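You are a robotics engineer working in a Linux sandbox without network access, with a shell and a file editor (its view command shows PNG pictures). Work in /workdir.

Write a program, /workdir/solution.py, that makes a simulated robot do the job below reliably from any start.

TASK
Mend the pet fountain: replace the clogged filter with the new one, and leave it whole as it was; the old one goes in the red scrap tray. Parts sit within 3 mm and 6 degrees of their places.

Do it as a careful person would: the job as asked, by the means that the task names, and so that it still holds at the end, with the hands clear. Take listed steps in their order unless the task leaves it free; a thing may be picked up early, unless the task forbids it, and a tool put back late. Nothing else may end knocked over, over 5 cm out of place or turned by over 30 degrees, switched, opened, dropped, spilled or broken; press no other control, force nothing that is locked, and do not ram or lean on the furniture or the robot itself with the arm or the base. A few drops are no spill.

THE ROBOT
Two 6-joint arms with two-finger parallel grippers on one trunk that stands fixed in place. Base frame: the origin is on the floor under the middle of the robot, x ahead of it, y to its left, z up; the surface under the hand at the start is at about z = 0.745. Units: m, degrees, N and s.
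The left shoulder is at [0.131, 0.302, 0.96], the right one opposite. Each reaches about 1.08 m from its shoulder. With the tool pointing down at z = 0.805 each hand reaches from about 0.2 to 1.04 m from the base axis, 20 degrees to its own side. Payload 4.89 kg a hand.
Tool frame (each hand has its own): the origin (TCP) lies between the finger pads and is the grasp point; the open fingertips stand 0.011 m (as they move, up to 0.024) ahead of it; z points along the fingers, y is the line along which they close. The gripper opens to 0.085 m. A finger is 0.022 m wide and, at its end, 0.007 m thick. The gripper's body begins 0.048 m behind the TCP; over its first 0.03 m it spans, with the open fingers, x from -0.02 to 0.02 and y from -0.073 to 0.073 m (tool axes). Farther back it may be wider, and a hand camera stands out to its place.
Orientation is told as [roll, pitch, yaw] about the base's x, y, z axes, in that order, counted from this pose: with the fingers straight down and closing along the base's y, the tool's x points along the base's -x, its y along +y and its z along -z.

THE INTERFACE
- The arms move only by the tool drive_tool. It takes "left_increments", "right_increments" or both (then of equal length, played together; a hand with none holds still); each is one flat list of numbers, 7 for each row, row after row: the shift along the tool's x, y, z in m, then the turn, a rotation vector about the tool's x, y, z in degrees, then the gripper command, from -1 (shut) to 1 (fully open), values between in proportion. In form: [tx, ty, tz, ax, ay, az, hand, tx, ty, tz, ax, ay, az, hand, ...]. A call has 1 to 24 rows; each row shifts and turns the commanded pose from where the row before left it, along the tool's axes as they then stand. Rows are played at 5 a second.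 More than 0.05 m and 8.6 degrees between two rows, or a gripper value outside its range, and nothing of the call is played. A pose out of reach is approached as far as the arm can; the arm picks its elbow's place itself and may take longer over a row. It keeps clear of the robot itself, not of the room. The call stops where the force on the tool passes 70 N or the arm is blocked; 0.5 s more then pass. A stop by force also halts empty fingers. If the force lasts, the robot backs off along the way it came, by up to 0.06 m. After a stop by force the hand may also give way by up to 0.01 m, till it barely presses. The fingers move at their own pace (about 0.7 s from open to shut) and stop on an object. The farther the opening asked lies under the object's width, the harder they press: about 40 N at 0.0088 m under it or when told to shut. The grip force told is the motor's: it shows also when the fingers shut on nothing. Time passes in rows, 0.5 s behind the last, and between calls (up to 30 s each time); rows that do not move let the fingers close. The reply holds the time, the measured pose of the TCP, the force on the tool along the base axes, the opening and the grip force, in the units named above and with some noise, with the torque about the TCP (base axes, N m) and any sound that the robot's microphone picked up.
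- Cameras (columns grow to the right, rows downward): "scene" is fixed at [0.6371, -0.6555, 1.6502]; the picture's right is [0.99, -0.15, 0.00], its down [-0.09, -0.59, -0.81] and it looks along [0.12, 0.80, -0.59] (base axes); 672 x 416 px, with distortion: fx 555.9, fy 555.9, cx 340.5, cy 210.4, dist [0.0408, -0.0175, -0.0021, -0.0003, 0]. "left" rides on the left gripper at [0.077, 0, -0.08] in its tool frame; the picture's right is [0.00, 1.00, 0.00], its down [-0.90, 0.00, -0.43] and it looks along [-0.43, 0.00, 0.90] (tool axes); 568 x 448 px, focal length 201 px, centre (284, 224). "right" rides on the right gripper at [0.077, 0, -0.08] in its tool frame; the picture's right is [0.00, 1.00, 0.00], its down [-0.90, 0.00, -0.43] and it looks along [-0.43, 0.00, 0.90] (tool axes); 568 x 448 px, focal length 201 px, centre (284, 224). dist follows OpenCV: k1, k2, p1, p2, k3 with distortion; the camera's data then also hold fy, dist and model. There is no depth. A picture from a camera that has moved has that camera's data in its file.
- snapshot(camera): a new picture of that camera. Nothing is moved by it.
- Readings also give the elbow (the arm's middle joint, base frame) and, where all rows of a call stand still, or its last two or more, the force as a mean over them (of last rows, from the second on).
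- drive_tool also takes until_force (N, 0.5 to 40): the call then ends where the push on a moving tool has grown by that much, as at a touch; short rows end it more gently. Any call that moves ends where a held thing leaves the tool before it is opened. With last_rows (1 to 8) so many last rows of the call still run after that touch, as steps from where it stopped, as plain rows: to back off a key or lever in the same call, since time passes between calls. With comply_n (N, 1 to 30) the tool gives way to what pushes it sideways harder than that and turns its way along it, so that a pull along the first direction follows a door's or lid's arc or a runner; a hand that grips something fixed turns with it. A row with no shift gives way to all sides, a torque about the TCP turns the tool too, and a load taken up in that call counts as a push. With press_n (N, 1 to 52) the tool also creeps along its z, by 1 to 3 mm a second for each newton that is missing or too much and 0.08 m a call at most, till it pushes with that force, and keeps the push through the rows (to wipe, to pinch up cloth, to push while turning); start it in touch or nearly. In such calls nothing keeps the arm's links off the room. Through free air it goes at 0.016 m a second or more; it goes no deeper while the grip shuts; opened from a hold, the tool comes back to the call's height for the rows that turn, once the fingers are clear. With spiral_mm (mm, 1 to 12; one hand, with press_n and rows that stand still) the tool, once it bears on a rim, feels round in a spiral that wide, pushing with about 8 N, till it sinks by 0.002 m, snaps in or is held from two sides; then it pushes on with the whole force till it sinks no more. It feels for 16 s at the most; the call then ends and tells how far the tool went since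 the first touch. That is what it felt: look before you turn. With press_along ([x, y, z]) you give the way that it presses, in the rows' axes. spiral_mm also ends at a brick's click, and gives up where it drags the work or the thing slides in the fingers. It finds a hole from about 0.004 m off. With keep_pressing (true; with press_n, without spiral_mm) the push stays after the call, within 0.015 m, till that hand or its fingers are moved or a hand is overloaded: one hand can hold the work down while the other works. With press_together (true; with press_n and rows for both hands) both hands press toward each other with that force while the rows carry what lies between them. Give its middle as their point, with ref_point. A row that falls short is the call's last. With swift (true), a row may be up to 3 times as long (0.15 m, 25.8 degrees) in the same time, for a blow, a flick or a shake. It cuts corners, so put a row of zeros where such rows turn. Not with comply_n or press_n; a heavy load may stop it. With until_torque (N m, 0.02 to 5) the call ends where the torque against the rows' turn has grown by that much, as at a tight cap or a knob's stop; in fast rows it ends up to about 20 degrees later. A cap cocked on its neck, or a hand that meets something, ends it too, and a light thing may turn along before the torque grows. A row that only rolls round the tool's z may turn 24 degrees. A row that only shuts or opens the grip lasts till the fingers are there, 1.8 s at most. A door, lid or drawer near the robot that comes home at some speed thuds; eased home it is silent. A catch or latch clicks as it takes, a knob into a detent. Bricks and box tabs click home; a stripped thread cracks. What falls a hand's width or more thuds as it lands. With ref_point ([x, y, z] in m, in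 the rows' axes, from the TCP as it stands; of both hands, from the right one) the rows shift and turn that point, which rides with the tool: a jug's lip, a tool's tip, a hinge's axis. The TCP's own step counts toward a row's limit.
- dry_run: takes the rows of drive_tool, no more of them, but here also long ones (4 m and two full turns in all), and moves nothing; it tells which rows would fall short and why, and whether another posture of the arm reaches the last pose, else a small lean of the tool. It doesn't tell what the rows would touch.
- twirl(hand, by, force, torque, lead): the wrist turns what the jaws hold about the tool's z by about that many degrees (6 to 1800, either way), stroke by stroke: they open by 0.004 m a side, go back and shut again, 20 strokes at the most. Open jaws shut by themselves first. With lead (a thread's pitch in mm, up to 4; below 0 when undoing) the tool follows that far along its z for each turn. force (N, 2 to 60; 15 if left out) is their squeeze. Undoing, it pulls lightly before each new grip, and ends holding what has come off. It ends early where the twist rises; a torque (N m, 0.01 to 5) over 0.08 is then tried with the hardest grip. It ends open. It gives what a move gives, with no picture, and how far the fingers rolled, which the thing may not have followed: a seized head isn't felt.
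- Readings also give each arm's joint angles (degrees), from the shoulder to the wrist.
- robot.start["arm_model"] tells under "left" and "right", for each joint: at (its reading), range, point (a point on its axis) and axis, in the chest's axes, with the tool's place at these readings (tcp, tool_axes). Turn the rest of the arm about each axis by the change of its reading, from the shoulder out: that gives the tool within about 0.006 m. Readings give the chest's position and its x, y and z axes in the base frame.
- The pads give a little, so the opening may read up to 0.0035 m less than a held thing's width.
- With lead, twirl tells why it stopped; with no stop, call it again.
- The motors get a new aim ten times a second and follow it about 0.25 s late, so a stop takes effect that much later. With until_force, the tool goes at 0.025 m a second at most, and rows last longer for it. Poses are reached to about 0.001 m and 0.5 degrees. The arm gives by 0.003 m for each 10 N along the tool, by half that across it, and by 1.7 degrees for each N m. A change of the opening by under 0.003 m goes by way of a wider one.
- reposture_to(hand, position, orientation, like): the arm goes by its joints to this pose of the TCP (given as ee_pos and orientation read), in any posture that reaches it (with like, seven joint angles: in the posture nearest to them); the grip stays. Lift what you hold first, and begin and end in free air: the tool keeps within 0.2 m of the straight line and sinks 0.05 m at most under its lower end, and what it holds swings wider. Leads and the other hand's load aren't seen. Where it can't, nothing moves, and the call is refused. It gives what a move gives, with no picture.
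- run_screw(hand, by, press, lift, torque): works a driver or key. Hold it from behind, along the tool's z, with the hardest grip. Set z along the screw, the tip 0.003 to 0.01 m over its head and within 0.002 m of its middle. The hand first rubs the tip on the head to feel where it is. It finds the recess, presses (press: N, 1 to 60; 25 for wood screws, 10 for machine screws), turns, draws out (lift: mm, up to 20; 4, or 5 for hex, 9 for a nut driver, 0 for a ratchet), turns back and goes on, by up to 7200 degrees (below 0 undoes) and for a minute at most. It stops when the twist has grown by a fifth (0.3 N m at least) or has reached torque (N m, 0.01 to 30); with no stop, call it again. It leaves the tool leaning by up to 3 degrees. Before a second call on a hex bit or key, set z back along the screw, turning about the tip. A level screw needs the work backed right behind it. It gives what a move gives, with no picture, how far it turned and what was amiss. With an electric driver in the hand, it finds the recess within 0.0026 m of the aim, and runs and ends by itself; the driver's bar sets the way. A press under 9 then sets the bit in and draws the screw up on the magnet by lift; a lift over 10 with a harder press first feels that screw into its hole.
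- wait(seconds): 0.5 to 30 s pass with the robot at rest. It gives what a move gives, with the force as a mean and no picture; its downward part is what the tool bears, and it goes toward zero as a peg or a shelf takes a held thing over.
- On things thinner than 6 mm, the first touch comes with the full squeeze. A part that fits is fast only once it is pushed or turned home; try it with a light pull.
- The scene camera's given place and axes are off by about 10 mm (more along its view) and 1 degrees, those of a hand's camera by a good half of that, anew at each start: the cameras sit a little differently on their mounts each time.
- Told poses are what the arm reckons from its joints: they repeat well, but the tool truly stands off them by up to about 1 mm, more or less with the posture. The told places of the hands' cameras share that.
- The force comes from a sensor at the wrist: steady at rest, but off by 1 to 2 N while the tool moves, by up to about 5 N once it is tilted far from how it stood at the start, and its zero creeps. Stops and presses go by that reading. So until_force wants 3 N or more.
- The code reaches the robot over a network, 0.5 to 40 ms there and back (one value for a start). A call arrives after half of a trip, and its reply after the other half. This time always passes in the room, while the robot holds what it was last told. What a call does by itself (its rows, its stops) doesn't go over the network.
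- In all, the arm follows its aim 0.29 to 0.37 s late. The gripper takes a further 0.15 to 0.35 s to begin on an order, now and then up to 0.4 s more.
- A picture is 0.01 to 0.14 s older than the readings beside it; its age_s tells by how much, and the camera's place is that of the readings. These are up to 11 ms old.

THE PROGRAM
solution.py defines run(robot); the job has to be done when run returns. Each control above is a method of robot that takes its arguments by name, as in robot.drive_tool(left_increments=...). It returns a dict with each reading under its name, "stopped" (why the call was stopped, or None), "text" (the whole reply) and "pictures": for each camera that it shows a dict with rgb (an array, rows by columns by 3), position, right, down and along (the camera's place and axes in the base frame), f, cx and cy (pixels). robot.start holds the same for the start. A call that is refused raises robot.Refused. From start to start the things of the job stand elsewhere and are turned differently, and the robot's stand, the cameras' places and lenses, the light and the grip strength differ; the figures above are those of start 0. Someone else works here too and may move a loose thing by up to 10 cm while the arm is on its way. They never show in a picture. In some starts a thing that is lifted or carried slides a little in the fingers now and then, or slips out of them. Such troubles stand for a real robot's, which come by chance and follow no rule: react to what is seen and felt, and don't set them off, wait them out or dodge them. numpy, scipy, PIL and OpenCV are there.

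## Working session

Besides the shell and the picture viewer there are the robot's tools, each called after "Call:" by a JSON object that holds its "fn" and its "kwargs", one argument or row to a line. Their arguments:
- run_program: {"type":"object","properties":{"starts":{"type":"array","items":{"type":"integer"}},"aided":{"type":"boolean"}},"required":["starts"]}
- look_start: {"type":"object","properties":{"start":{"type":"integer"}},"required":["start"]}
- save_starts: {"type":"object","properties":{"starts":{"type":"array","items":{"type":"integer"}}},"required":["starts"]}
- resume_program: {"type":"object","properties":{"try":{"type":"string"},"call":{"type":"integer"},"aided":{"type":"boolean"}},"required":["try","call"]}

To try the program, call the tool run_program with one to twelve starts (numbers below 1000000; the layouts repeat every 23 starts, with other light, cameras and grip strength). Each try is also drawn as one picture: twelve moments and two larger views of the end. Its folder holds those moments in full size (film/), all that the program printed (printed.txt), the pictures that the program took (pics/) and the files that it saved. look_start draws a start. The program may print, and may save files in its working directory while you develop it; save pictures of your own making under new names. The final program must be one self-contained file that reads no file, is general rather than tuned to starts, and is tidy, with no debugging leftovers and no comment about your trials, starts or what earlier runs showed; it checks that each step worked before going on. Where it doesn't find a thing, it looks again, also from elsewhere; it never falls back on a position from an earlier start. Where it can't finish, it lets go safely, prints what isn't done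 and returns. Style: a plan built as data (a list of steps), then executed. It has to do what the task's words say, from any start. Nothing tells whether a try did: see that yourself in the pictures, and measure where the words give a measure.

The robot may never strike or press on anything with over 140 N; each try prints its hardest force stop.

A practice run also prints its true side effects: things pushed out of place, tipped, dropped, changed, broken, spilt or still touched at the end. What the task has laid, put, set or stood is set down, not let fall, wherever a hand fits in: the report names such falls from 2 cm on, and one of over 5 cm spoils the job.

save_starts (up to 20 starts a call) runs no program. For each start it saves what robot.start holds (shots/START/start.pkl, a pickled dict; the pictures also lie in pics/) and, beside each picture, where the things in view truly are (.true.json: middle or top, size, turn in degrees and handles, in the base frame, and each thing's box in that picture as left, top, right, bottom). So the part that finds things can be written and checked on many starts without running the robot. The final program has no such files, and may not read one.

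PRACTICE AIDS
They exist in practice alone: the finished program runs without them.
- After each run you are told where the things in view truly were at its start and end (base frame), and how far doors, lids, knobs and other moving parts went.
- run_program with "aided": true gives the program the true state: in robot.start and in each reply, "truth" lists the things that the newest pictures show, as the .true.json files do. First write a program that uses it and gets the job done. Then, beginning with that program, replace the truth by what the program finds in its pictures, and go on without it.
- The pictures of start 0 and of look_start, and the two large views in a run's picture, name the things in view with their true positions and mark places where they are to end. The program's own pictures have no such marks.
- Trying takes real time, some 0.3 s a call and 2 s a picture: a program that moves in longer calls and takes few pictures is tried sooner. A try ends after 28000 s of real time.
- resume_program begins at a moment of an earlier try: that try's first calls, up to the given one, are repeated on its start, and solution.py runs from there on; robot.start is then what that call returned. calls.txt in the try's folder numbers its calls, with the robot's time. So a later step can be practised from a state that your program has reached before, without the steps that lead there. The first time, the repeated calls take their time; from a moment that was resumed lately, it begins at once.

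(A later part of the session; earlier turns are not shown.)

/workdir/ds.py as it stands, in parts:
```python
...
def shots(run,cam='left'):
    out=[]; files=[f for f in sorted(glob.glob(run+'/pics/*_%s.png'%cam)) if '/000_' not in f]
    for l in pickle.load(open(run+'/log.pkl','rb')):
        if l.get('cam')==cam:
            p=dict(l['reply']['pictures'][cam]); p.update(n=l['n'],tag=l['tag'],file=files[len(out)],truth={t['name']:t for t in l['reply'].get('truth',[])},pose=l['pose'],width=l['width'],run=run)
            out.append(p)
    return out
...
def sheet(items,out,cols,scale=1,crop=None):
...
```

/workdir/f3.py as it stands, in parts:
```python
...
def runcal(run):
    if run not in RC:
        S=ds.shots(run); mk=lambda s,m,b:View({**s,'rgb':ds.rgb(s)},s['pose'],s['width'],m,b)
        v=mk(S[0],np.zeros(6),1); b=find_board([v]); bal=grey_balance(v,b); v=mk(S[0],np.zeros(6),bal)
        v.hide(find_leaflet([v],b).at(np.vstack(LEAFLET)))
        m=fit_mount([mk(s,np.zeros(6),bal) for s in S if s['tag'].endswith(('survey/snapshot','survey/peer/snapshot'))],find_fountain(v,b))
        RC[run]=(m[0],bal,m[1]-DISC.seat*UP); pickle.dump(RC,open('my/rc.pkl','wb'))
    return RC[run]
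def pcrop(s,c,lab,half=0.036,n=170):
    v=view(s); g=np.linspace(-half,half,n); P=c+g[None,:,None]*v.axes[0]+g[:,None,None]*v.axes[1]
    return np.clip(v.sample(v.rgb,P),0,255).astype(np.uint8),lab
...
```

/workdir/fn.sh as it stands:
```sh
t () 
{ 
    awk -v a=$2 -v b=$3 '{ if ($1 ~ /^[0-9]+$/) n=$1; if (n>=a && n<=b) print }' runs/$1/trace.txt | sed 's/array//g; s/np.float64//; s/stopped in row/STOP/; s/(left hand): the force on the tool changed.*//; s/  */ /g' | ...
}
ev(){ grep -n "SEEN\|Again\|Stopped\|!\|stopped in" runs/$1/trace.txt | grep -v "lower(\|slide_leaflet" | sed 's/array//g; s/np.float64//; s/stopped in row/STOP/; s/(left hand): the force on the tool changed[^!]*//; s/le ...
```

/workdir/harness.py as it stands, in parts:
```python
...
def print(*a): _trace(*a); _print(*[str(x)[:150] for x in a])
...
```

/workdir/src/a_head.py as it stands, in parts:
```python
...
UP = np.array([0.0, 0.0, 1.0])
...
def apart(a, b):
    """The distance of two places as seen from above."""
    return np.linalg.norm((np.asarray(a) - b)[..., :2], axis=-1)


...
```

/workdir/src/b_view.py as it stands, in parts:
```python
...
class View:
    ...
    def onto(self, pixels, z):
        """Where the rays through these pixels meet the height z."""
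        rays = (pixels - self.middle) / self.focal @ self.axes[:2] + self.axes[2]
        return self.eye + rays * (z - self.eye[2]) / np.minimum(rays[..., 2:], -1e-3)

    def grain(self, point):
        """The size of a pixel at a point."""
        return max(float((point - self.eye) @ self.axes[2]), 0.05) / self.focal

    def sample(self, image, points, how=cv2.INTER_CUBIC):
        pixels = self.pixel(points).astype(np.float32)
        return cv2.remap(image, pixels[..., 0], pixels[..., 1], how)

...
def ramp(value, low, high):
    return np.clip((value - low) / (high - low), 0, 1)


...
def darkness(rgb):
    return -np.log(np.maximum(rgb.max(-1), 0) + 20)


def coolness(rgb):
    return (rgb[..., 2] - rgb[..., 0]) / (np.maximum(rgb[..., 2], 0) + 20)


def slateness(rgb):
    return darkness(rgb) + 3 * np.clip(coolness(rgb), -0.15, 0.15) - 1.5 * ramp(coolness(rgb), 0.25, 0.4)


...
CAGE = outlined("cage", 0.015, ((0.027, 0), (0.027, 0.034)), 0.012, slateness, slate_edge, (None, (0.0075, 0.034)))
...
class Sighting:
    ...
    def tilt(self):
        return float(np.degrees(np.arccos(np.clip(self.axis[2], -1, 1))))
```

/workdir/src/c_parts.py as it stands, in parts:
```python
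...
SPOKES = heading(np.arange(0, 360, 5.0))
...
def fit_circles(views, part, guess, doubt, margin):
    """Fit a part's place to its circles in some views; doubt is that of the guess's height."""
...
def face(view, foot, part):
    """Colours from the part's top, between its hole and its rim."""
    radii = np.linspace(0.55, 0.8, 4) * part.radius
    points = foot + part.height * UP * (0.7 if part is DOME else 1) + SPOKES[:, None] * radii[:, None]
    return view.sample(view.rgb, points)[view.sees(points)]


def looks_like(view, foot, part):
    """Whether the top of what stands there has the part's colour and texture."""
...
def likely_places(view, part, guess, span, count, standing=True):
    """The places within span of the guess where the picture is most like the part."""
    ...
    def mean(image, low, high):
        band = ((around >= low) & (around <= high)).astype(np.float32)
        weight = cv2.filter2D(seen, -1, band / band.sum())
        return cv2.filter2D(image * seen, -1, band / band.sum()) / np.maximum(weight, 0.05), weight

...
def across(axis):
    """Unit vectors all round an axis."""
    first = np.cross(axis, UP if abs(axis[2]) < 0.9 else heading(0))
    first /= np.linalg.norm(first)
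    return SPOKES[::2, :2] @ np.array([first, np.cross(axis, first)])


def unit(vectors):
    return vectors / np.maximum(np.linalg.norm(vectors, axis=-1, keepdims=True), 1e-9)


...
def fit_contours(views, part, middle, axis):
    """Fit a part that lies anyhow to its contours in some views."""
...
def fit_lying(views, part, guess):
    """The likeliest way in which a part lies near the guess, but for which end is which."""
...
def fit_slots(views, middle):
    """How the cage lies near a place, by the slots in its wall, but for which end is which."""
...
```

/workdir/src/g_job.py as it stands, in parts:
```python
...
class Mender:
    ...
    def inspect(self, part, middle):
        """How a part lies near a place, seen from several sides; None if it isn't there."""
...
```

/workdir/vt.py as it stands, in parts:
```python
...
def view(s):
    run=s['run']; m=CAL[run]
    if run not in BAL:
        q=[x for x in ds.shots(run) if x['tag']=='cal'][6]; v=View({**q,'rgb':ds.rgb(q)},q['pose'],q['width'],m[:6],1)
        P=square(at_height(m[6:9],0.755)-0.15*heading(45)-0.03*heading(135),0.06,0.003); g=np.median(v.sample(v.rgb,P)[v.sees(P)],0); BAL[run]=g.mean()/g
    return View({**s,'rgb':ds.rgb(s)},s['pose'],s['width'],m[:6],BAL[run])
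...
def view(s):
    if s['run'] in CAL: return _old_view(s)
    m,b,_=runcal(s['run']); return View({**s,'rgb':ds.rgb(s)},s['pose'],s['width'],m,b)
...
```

View /workdir/runs/030_start86/film.png

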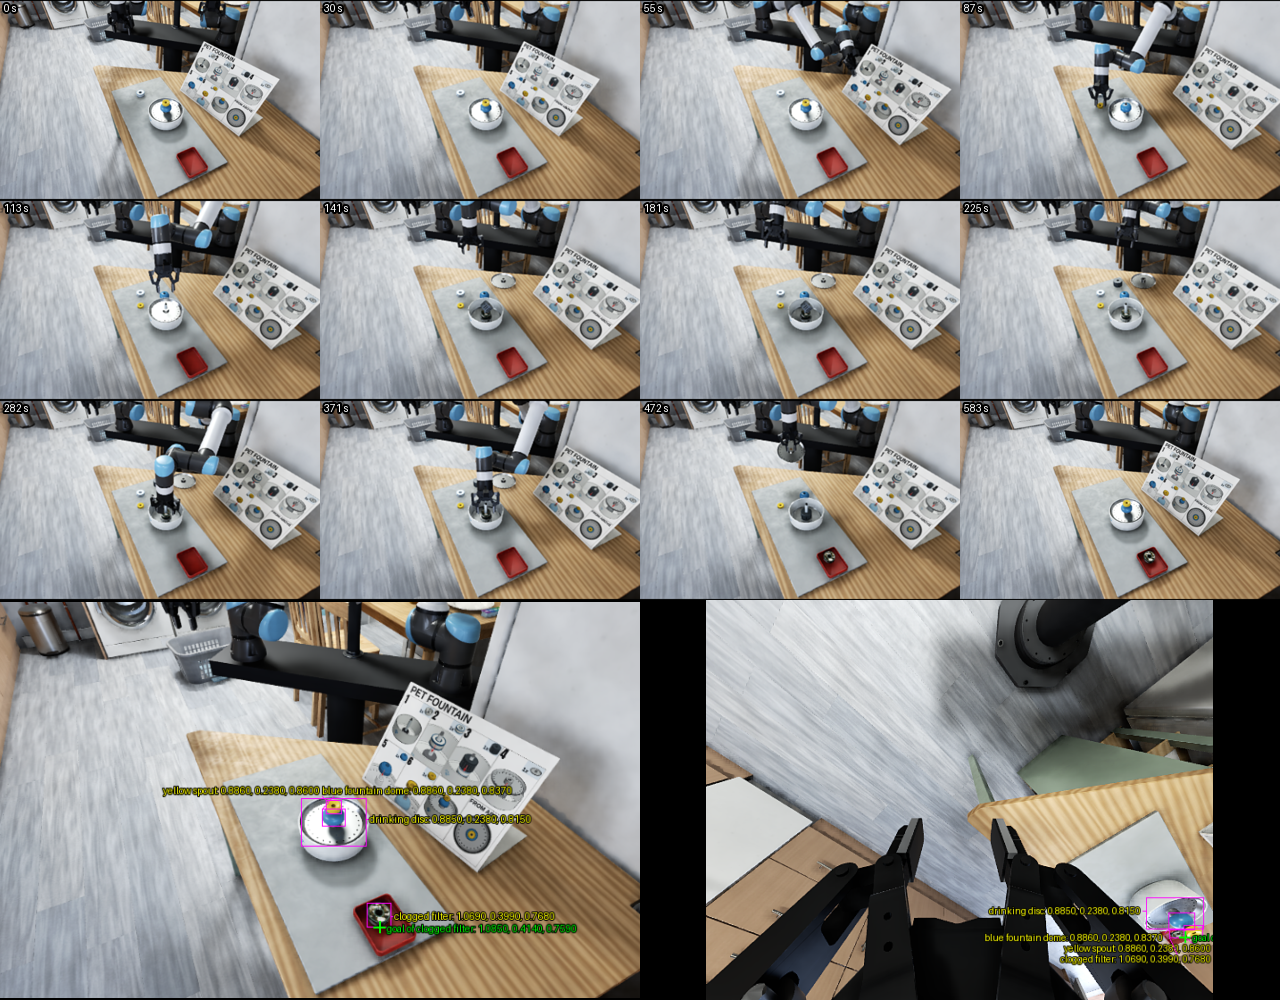

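```bash
cd /workdir && . ./fn.sh; t 030_start86 146 262 260 | sed 's/take_off(cage)\/pick(cage)\///; s/locate(cage)\/recover(cage)\/stand_up(cage)\///' | awk '!/travel \[/ || /search/' | cut -c1-130 | awk 'BEGIN{p=""} {k=$4; if ($1=="sight" || k!=p) print; p=k}'; cat tr.py | head -20; sed -n 1,40p ds.py
```

```text
146 219.4 l move_out(cage) [0.6377, 0.1032, 0.8611] F [2.7, 3.4, 0.7] w 0.0796 0.1 
147 220.6 l search(cage)/peer/travel [0.6375, 0.1041, 0.9145] F [2.7, 4.3, 0.3] w 0.0796 0.1 
 sight bowl [0.884 0.234 0.755] 0.01 -> (([0.8847, 0.2347, 0.7548]), 0.96, 0.0)
 sight cage [0.885 0.235 0.77 ] 0.01 -> None
 sight cage [0.66 0.1 0.755] 0.25 -> None
 sight cage [0.885 0.235 0.804] 0.09 -> None
150 225.0 l search(cage)/scan(cage)/inspect(cage)/peer/travel [0.4665, 0.0865, 0.9268] F [2.1, 2.6, 0.4] w 0.0796 0.1 
179 258.0 l search(cage)/peer/travel [0.4724, -0.0076, 0.9149] F [-0.1, 1.0, -0.2] w 0.0796 0.0 
 sight bowl [0.885 0.235 0.755] 0.01 -> (([0.8849, 0.2338, 0.7549]), 0.92, 0.0)
 sight cage [0.885 0.234 0.77 ] 0.01 -> None
 sight cage [ 0.733 -0.011 0.755] 0.25 -> None
 sight cage [0.885 0.234 0.804] 0.09 -> None
182 263.5 l search(cage)/scan(cage)/inspect(cage)/peer/travel [0.8468, 0.2147, 0.9143] F [0.1, 2.3, 1.2] w 0.0796 0.0 
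196 281.6 l move_out(cage)/descend(cage) [0.8865, 0.2329, 0.8115] F [-0.1, -0.8, 0.6] w 0.0704 0.0 {'until_force': 6} STOP 8 
Again: take off the cage, as the fingers met something by the cage.
198 283.8 l recover(cage)/stand_up(cage)/search(cage)/peer/travel [0.8862, 0.2331, 0.9147] F [-0.3, -0.3, -0.2] w 0.0704 0.1 
 sight bowl [0.885 0.234 0.755] 0.01 -> (([0.8842, 0.2335, 0.7549]), 0.93, 0.0)
 sight cage [0.884 0.234 0.77 ] 0.01 -> None
 sight cage [0.884 0.238 0.755] 0.25 -> None
 sight cage [0.884 0.234 0.804] 0.09 -> None
201 288.5 l recover(cage)/stand_up(cage)/search(cage)/scan(cage)/inspect(cage)/peer/travel [0.8245, 0.2057, 0.9567] F [1.2, 1.1, 1
220 310.2 l recover(cage)/stand_up(cage)/search(cage)/peer/travel [0.7939, 0.1268, 0.9145] F [1.6, 2.8, -0.3] w 0.0704 0.1 
 sight bowl [0.884 0.234 0.755] 0.01 -> (([0.8845, 0.2339, 0.7549]), 0.93, 0.0)
 sight cage [0.884 0.234 0.77 ] 0.01 -> None
 sight cage [ 0.733 -0.011 0.755] 0.25 -> None
 sight cage [0.884 0.234 0.804] 0.09 -> None
223 315.8 l recover(cage)/stand_up(cage)/search(cage)/scan(cage)/inspect(cage)/peer/travel [0.8381, 0.205, 0.9149] F [1.5, 2.0, -0
246 340.7 l recover(cage)/stand_up(cage)/search(cage)/peer/travel [0.8033, 0.1152, 0.915] F [0.2, 0.8, 0.6] w 0.0704 0.1 
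 sight bowl [0.884 0.234 0.755] 0.01 -> (([0.8846, 0.2342, 0.7549]), 0.87, 0.0)
 sight cage [0.885 0.234 0.77 ] 0.01 -> None
 sight cage [0.852 0.153 0.755] 0.25 -> None
 sight cage [0.885 0.234 0.804] 0.09 -> None
249 345.1 l recover(cage)/stand_up(cage)/search(cage)/scan(cage)/inspect(cage)/peer/travel [0.6289, 0.1093, 0.9152] F [1.0, 2.0, 0
import pickle,sys,numpy as np
def show(run,names,lo=0,hi=9999):
    L=pickle.load(open(f'runs/{run}/log.pkl','rb')); prev=None
    for l in L:
        r=l['reply']
        cur=[(t['name'][-4:],t.get('centre'),t.get('tilt')) for t in r.get('truth',[]) if any(n in t['name'] for n in names)]
        if lo<=l['n']<=hi and cur!=prev: print(l['n'],r.get('clock',''),l['tag'],cur)
        prev=cur
if __name__=='__main__': show(sys.argv[1],sys.argv[2].split(','),*map(int,sys.argv[3:]))
import pickle,glob,numpy as np,cv2,os
def shots(run,cam='left'):
    out=[]; files=[f for f in sorted(glob.glob(run+'/pics/*_%s.png'%cam)) if '/000_' not in f]
    for l in pickle.load(open(run+'/log.pkl','rb')):
        if l.get('cam')==cam:
            p=dict(l['reply']['pictures'][cam]); p.update(n=l['n'],tag=l['tag'],file=files[len(out)],truth={t['name']:t for t in l['reply'].get('truth',[])},pose=l['pose'],width=l['width'],run=run)
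            out.append(p)
    return out
def rgb(p): return cv2.imread(p['file'])[:,:,::-1].copy()
def sheet(items,out,cols,scale=1,crop=None):
    ims=[]
    for it in items:
        im,lab=(rgb(it),it['run'][-3:]+' %d '%it['n']+it['tag']) if isinstance(it,dict) else it
        if crop: im=im[crop[1]:crop[3],crop[0]:crop[2]]
        im=cv2.resize(im,None,fx=scale,fy=scale,interpolation=cv2.INTER_AREA if scale<1 else cv2.INTER_CUBIC).copy()
        cv2.putText(im,lab,(3,12),0,0.42,(255,0,255),1); ims.append(im)
    while len(ims)%cols: ims.append(np.zeros_like(ims[0]))
    cv2.imwrite(out,np.vstack([np.hstack(ims[i:i+cols]) for i in range(0,len(ims),cols)])[:,:,::-1])
```

```bash
cd /workdir && cat > g14.py <<'E'
from f3 import *
run='runs/030_start86'; m,b,bowl=runcal(run); S=ds.shots(run); print(b)
print([(s['n'],s['tag'][-28:-14]) for s in S if 90<s['n']<275])
items=[]
for s in S:
    if s['n'] in range(90,112): items.append(pcrop(s,bowl+0.07*UP,str(s['n']),0.09,260))
    if s['n'] in range(147,166): items.append(pcrop(s,np.array([0.64,0.107,0.772]),str(s['n']),0.07,260))
    if s['n'] in range(182,196): items.append(pcrop(s,bowl+0.04*UP,str(s['n']),0.07,260))
ds.sheet(items[:20],'my/a.png',5)
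E
python g14.py
```

```text
[1.0303124 0.9909606 0.9801052]
[(95, '(cage)/locate('), (97, ')/search(cage)'), (100, '/inspect(cage)'), (104, '/inspect(cage)'), (108, '/inspect(cage)'), (111, '/inspect(cage)'), (115, '/inspect(cage)'), (119, '/inspect(cage)'), (122, '/inspect(cage)'), (124, ')/search(cage)'), (127, '/inspect(cage)'), (131, '/inspect(cage)'), (135, '/inspect(cage)'), (149, ')/search(cage)'), (151, '/inspect(cage)'), (154, '/inspect(cage)'), (158, '/inspect(cage)'), (162, '/inspect(cage)'), (166, '/inspect(cage)'), (170, '/inspect(cage)'), (174, '/inspect(cage)'), (178, '/inspect(cage)'), (181, ')/search(cage)'), (184, '/inspect(cage)'), (188, '/inspect(cage)'), (192, '/inspect(cage)'), (200, ')/search(cage)'), (202, '/inspect(cage)'), (205, '/inspect(cage)'), (208, '/inspect(cage)'), (211, '/inspect(cage)'), (215, '/inspect(cage)'), (219, '/inspect(cage)'), (222, ')/search(cage)'), (225, '/inspect(cage)'), (229, '/inspect(cage)'), (233, '/inspect(cage)'), (237, '/inspect(cage)'), (241, '/inspect(cage)'), (245, '/inspect(cage)'), (248, ')/search(cage)'), (251, '/inspect(cage)'), (255, '/inspect(cage)'), (259, '/inspect(cage)'), (263, '/inspect(cage)'), (266, 'ed)/locate(clo'), (268, 'gged)/pick(clo'), (270, 'gged)/pick(clo'), (274, 'scrap(clo')]
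```

View /workdir/my/a.png

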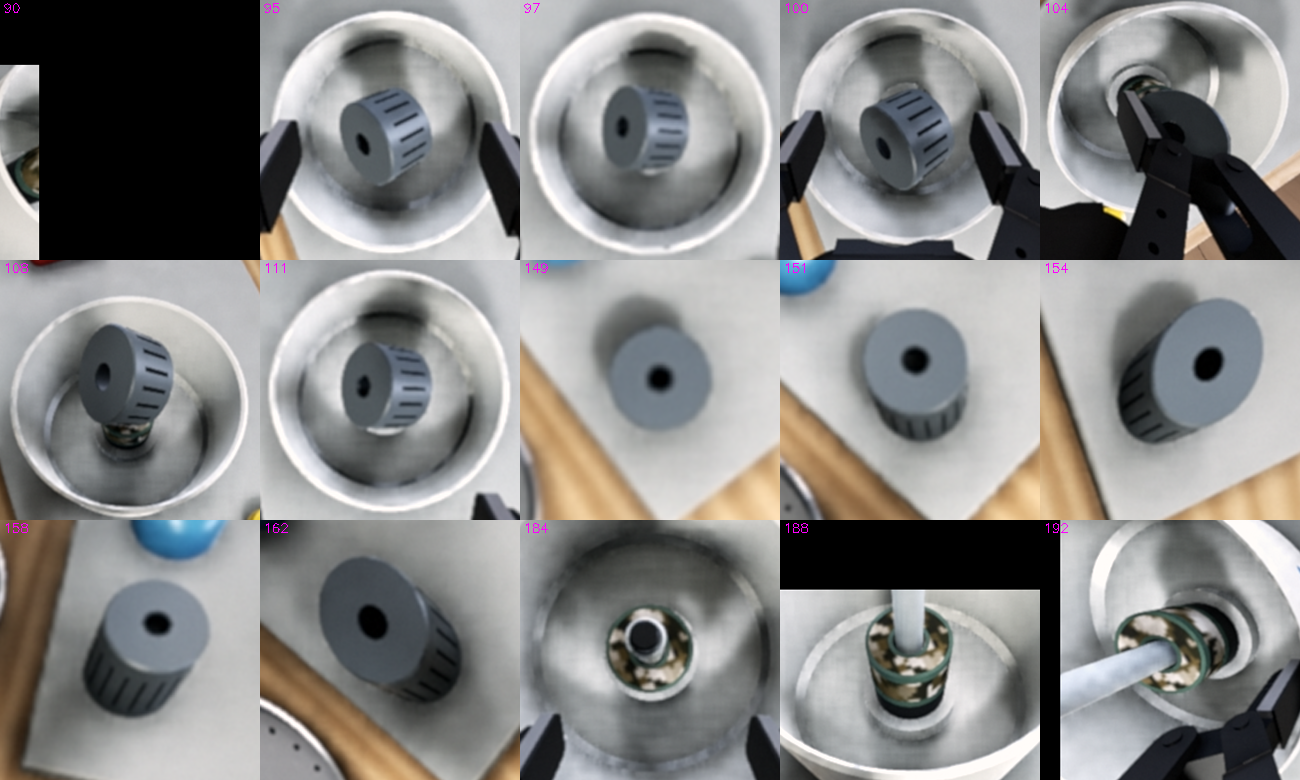

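```bash
cd /workdir && cat > g15.py <<'E'
from f3 import *
run='runs/030_start86'; m,b,bowl=runcal(run); S={s['n']:s for s in ds.shots(run)}
c=np.array([0.64,0.107,0.755])
for n in (149,181,222):
  v=view(S[n]); print(n)
  for p in [c]+likely_places(v,CAGE,np.array([0.66,0.1,0.755]),0.25,6):
    s=fit_circles([v],CAGE,p,0.006,0.005); col=face(v,s.place,CAGE); l=col.mean(1) if len(col) else np.zeros(3)
    print('  ',p.round(3),s.place.round(3),round(s.quality,2),looks_like(v,s.place,CAGE),len(col) and np.median(coolness(col)).round(2))
v=view(S[149]); cv2.imwrite('my/a.png',np.hstack([np.clip(v.rgb,0,255)[:,:,::-1],np.dstack([(slateness(v.rgb)+5.6)*130*v.free]*3)]).clip(0,255).astype(np.uint8))
E
python g15.py
```

```text
149
   [0.64  0.107 0.755] [0.646 0.102 0.752] 0.93 True 0.14
   [0.472 0.072 0.755] [0.467 0.07  0.755] 0.31 False -0.01
   [0.466 0.108 0.755] [0.466 0.107 0.755] 0.25 False -0.03
   [0.47  0.084 0.755] [0.471 0.082 0.755] 0.17 False -0.01
   [0.468 0.096 0.755] [0.468 0.096 0.755] 0.13 False -0.03
   [0.464 0.12  0.755] [0.463 0.116 0.755] 0.18 False -0.02
   [0.472 0.06  0.755] [0.471 0.06  0.755] 0.16 False 0.01
181
   [0.64  0.107 0.755] [0.646 0.102 0.756] 0.93 False 0.15
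   [0.862 0.214 0.755] [0.865 0.213 0.754] 0.22 False 0.04
   [0.872 0.206 0.755] [0.87  0.206 0.755] 0.2 False 0.02
   [0.854 0.224 0.755] [0.852 0.226 0.755] 0.21 True 0.02
   [0.652 0.088 0.755] [0.652 0.098 0.755] 0.33 True 0.14
   [0.86  0.202 0.755] [0.859 0.203 0.755] 0.21 False 0.02
   [0.85  0.21  0.755] [0.854 0.208 0.755] 0.22 False 0.02
222
   [0.64  0.107 0.755] [0.64  0.107 0.755] 0.0 False 0
   [0.862 0.214 0.755] [0.863 0.214 0.755] 0.16 False 0.03
   [0.872 0.206 0.755] [0.873 0.205 0.755] 0.13 False 0.02
   [0.854 0.224 0.755] [0.851 0.222 0.755] 0.26 True 0.02
   [0.86  0.202 0.755] [0.858 0.201 0.755] 0.25 False 0.02
   [0.85  0.21  0.755] [0.853 0.207 0.755] 0.23 False 0.02
   [0.78  0.256 0.755] [0.782 0.258 0.754] 0.4 False -0.03
```

View /workdir/my/a.png

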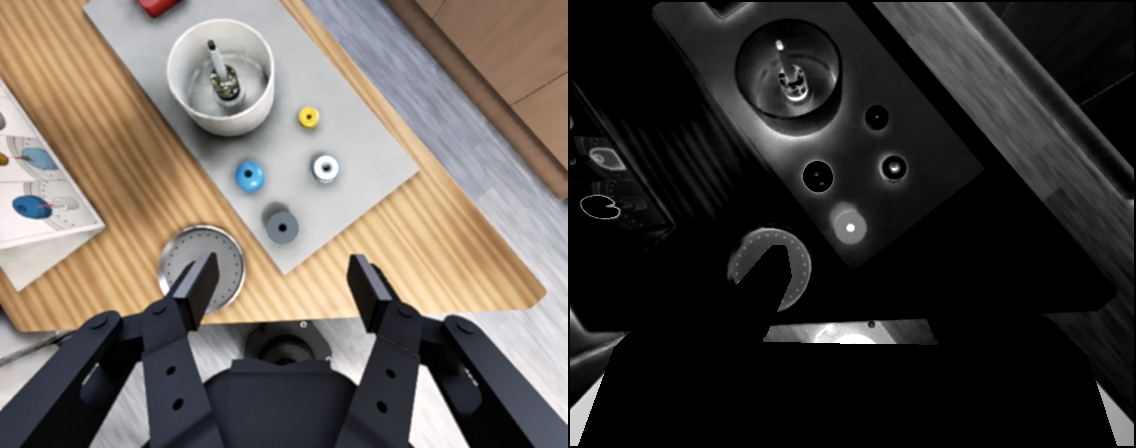

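```bash
cd /workdir && cat > g16.py <<'E'
from f3 import *
def spec(views,s):
    middle=s.middle(CAGE); out=[]
    a=across(s.axis); first=a[0]; second=np.cross(s.axis,first); radial=SPOKES[:,:2]@np.array([first,second])
    wall=middle+CAGE.radius*radial+np.linspace(-0.008,0.008,7)[:,None,None]*s.axis
    num=0; den=0; inc=0
    for v in views:
        width=int(0.004/v.grain(middle))+2
        im=cv2.morphologyEx(darkness(v.rgb),cv2.MORPH_TOPHAT,np.ones((width,width)))
        im=cv2.GaussianBlur(np.minimum(im,0.5),(0,0),0.001/v.grain(middle))*v.free
        facing=ramp(radial@unit(v.eye-middle),0.2,0.5)
        x=v.sample(im,wall,cv2.INTER_LINEAR)*facing
        f=np.fft.fft(x.mean(0))[18]; num+=f; inc+=abs(f); den+=x.mean(0).sum()
    return abs(num)/den,inc/den
for run in ['030_start86','029_start73','029_start74']+['028_start%d'%i for i in (54,59,60,61,63,64,65,68)]+['025_start25']:
  bowl=runcal('runs/'+run)[2]; part=CAGE; n=0
  A=ds.shots('runs/'+run)
  for k,G in itertools.groupby(A,key=lambda s:'inspect(cage)' in s['tag']):
    G=list(G)
    if not k: continue
    for G in [G[i:i+4] for i in range(0,len(G),4)]:
        V=[view(s) for s in G]
        if len(V)<3 or (n>3 and run[:3]!='030'): continue
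        n+=1
        # aim: closest point of the first two told sight lines
        aim=V[0].onto(V[0].middle,0.785)
        T=[s['truth']['filter cage'] for s in G if 'filter cage' in s['truth']]
        lab='?' if not T else 'T%d'%T[-1]['tilt'] if apart(aim,T[-1]['centre'])<0.03 else 'F'
        r=fit_lying(V,part,aim); s=fit_slots(V,r.middle(part)); o=fit_contours(V,part,s.middle(part),s.axis)
        print(run[-2:],G[0]['n'],lab,s.middle(part).round(3),'tilt %d sil %.2f %.2f slots %.2f'%(s.tilt(),r.quality,o.quality,s.quality),'coh %.2f inc %.2f'%spec(V,s))
E
python g16.py
```

```text
86 100 ? [0.941 0.267 0.772] tilt 29 sil 0.34 0.24 slots 0.20 coh 0.10 inc 0.38
86 115 ? [0.73  0.22  0.782] tilt 69 sil 0.27 0.23 slots 0.08 coh 0.29 inc 0.31
86 127 ? [0.88  0.237 0.836] tilt 51 sil 0.36 0.56 slots 1.00 coh 0.55 inc 0.57
86 151 ? [0.492 0.088 0.887] tilt 17 sil 0.24 0.16 slots 0.15 coh 0.10 inc 0.14
86 166 ? [0.465 0.091 0.769] tilt 84 sil 0.30 0.16 slots 0.06 coh 0.12 inc 0.23
86 184 ? [0.877 0.238 0.761] tilt 114 sil 0.45 0.24 slots 0.54 coh 0.19 inc 0.20
86 202 ? [0.85  0.24  0.782] tilt 36 sil 0.39 0.13 slots 0.35 coh 0.19 inc 0.22
86 225 ? [0.875 0.234 0.763] tilt 96 sil 0.35 0.33 slots 0.42 coh 0.11 inc 0.20
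86 251 ? [0.646 0.102 0.771] tilt 1 sil 0.69 0.69 slots 0.74 coh 0.46 inc 0.46
73 209 T71 [0.848 0.199 0.792] tilt 69 sil 0.51 0.59 slots 1.00 coh 0.47 inc 0.47
73 240 T0 [0.635 0.079 0.772] tilt 0 sil 0.78 0.78 slots 0.89 coh 0.41 inc 0.41
74 156 T106 [0.837 0.248 0.79 ] tilt 70 sil 0.50 0.55 slots 1.00 coh 0.55 inc 0.57
74 180 T0 [0.635 0.098 0.77 ] tilt 0 sil 0.73 0.73 slots 0.86 coh 0.54 inc 0.54
54 181 T90 [0.914 0.092 0.783] tilt 88 sil 0.41 0.62 slots 1.00 coh 0.53 inc 0.53
59 221 T90 [0.903 0.18  0.788] tilt 91 sil 0.38 0.54 slots 1.00 coh 0.56 inc 0.57
59 237 F [0.768 0.239 0.781] tilt 29 sil 0.24 0.19 slots 0.16 coh 0.39 inc 0.47
59 251 ? [ 0.48  -0.074  0.761] tilt 74 sil 0.24 0.14 slots 0.12 coh 0.30 inc 0.32
59 266 F [ 0.583 -0.034  0.851] tilt 37 sil 0.23 0.20 slots 0.17 coh 0.36 inc 0.55
60 209 T75 [0.9   0.15  0.791] tilt 72 sil 0.54 0.74 slots 1.00 coh 0.39 inc 0.39
61 211 T72 [0.832 0.224 0.789] tilt 107 sil 0.37 0.49 slots 1.00 coh 0.49 inc 0.50
61 226 T72 [0.832 0.224 0.789] tilt 71 sil 0.49 0.62 slots 1.00 coh 0.44 inc 0.44
61 239 ? [ 0.476 -0.081  0.754] tilt 91 sil 0.21 0.13 slots 0.12 coh 0.08 inc 0.17
61 255 ? [0.469 0.011 0.76 ] tilt 71 sil 0.21 0.14 slots 0.11 coh 0.11 inc 0.16
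63 221 T90 [0.849 0.125 0.782] tilt 90 sil 0.66 0.66 slots 1.00 coh 0.52 inc 0.53
63 251 T0 [0.641 0.11  0.771] tilt 0 sil 0.75 0.75 slots 0.86 coh 0.49 inc 0.50
63 281 T0 [0.891 0.156 0.833] tilt 0 sil 0.87 0.87 slots 0.77 coh 0.50 inc 0.50
63 310 T0 [0.639 0.111 0.771] tilt 0 sil 0.75 0.75 slots 0.88 coh 0.52 inc 0.52
64 212 T72 [0.874 0.182 0.791] tilt 71 sil 0.53 0.70 slots 1.00 coh 0.46 inc 0.46
64 230 T72 [0.875 0.182 0.792] tilt 70 sil 0.52 0.69 slots 1.00 coh 0.46 inc 0.46
64 246 T72 [0.874 0.182 0.792] tilt 70 sil 0.51 0.68 slots 1.00 coh 0.46 inc 0.47
64 264 T72 [0.874 0.181 0.793] tilt 71 sil 0.56 0.69 slots 1.00 coh 0.39 inc 0.46
65 191 T0 [0.648 0.244 0.773] tilt 0 sil 0.76 0.79 slots 0.85 coh 0.38 inc 0.38
65 222 T73 [0.81  0.307 0.792] tilt 72 sil 0.56 0.54 slots 1.00 coh 0.41 inc 0.42
68 260 T90 [0.874 0.176 0.789] tilt 90 sil 0.46 0.57 slots 1.00 coh 0.39 inc 0.46
68 268 T90 [0.873 0.176 0.788] tilt 89 sil 0.42 0.48 slots 1.00 coh 0.49 inc 0.50
68 285 T90 [0.873 0.176 0.788] tilt 90 sil 0.39 0.51 slots 1.00 coh 0.56 inc 0.56
68 301 ? [ 0.497 -0.013  0.781] tilt 84 sil 0.19 0.12 slots 0.11 coh 0.19 inc 0.25
25 530 T0 [0.598 0.237 0.761] tilt 0 sil 0.78 0.86 slots 0.72 coh 0.31 inc 0.31
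25 563 F [0.667 0.304 0.753] tilt 61 sil 0.33 0.27 slots 0.31 coh 0.52 inc 0.60
25 588 T90 [0.59  0.242 0.772] tilt 89 sil 0.67 0.77 slots 1.00 coh 0.38 inc 0.38
25 618 T0 [0.598 0.237 0.762] tilt 0 sil 0.81 0.85 slots 0.72 coh 0.31 inc 0.31
```

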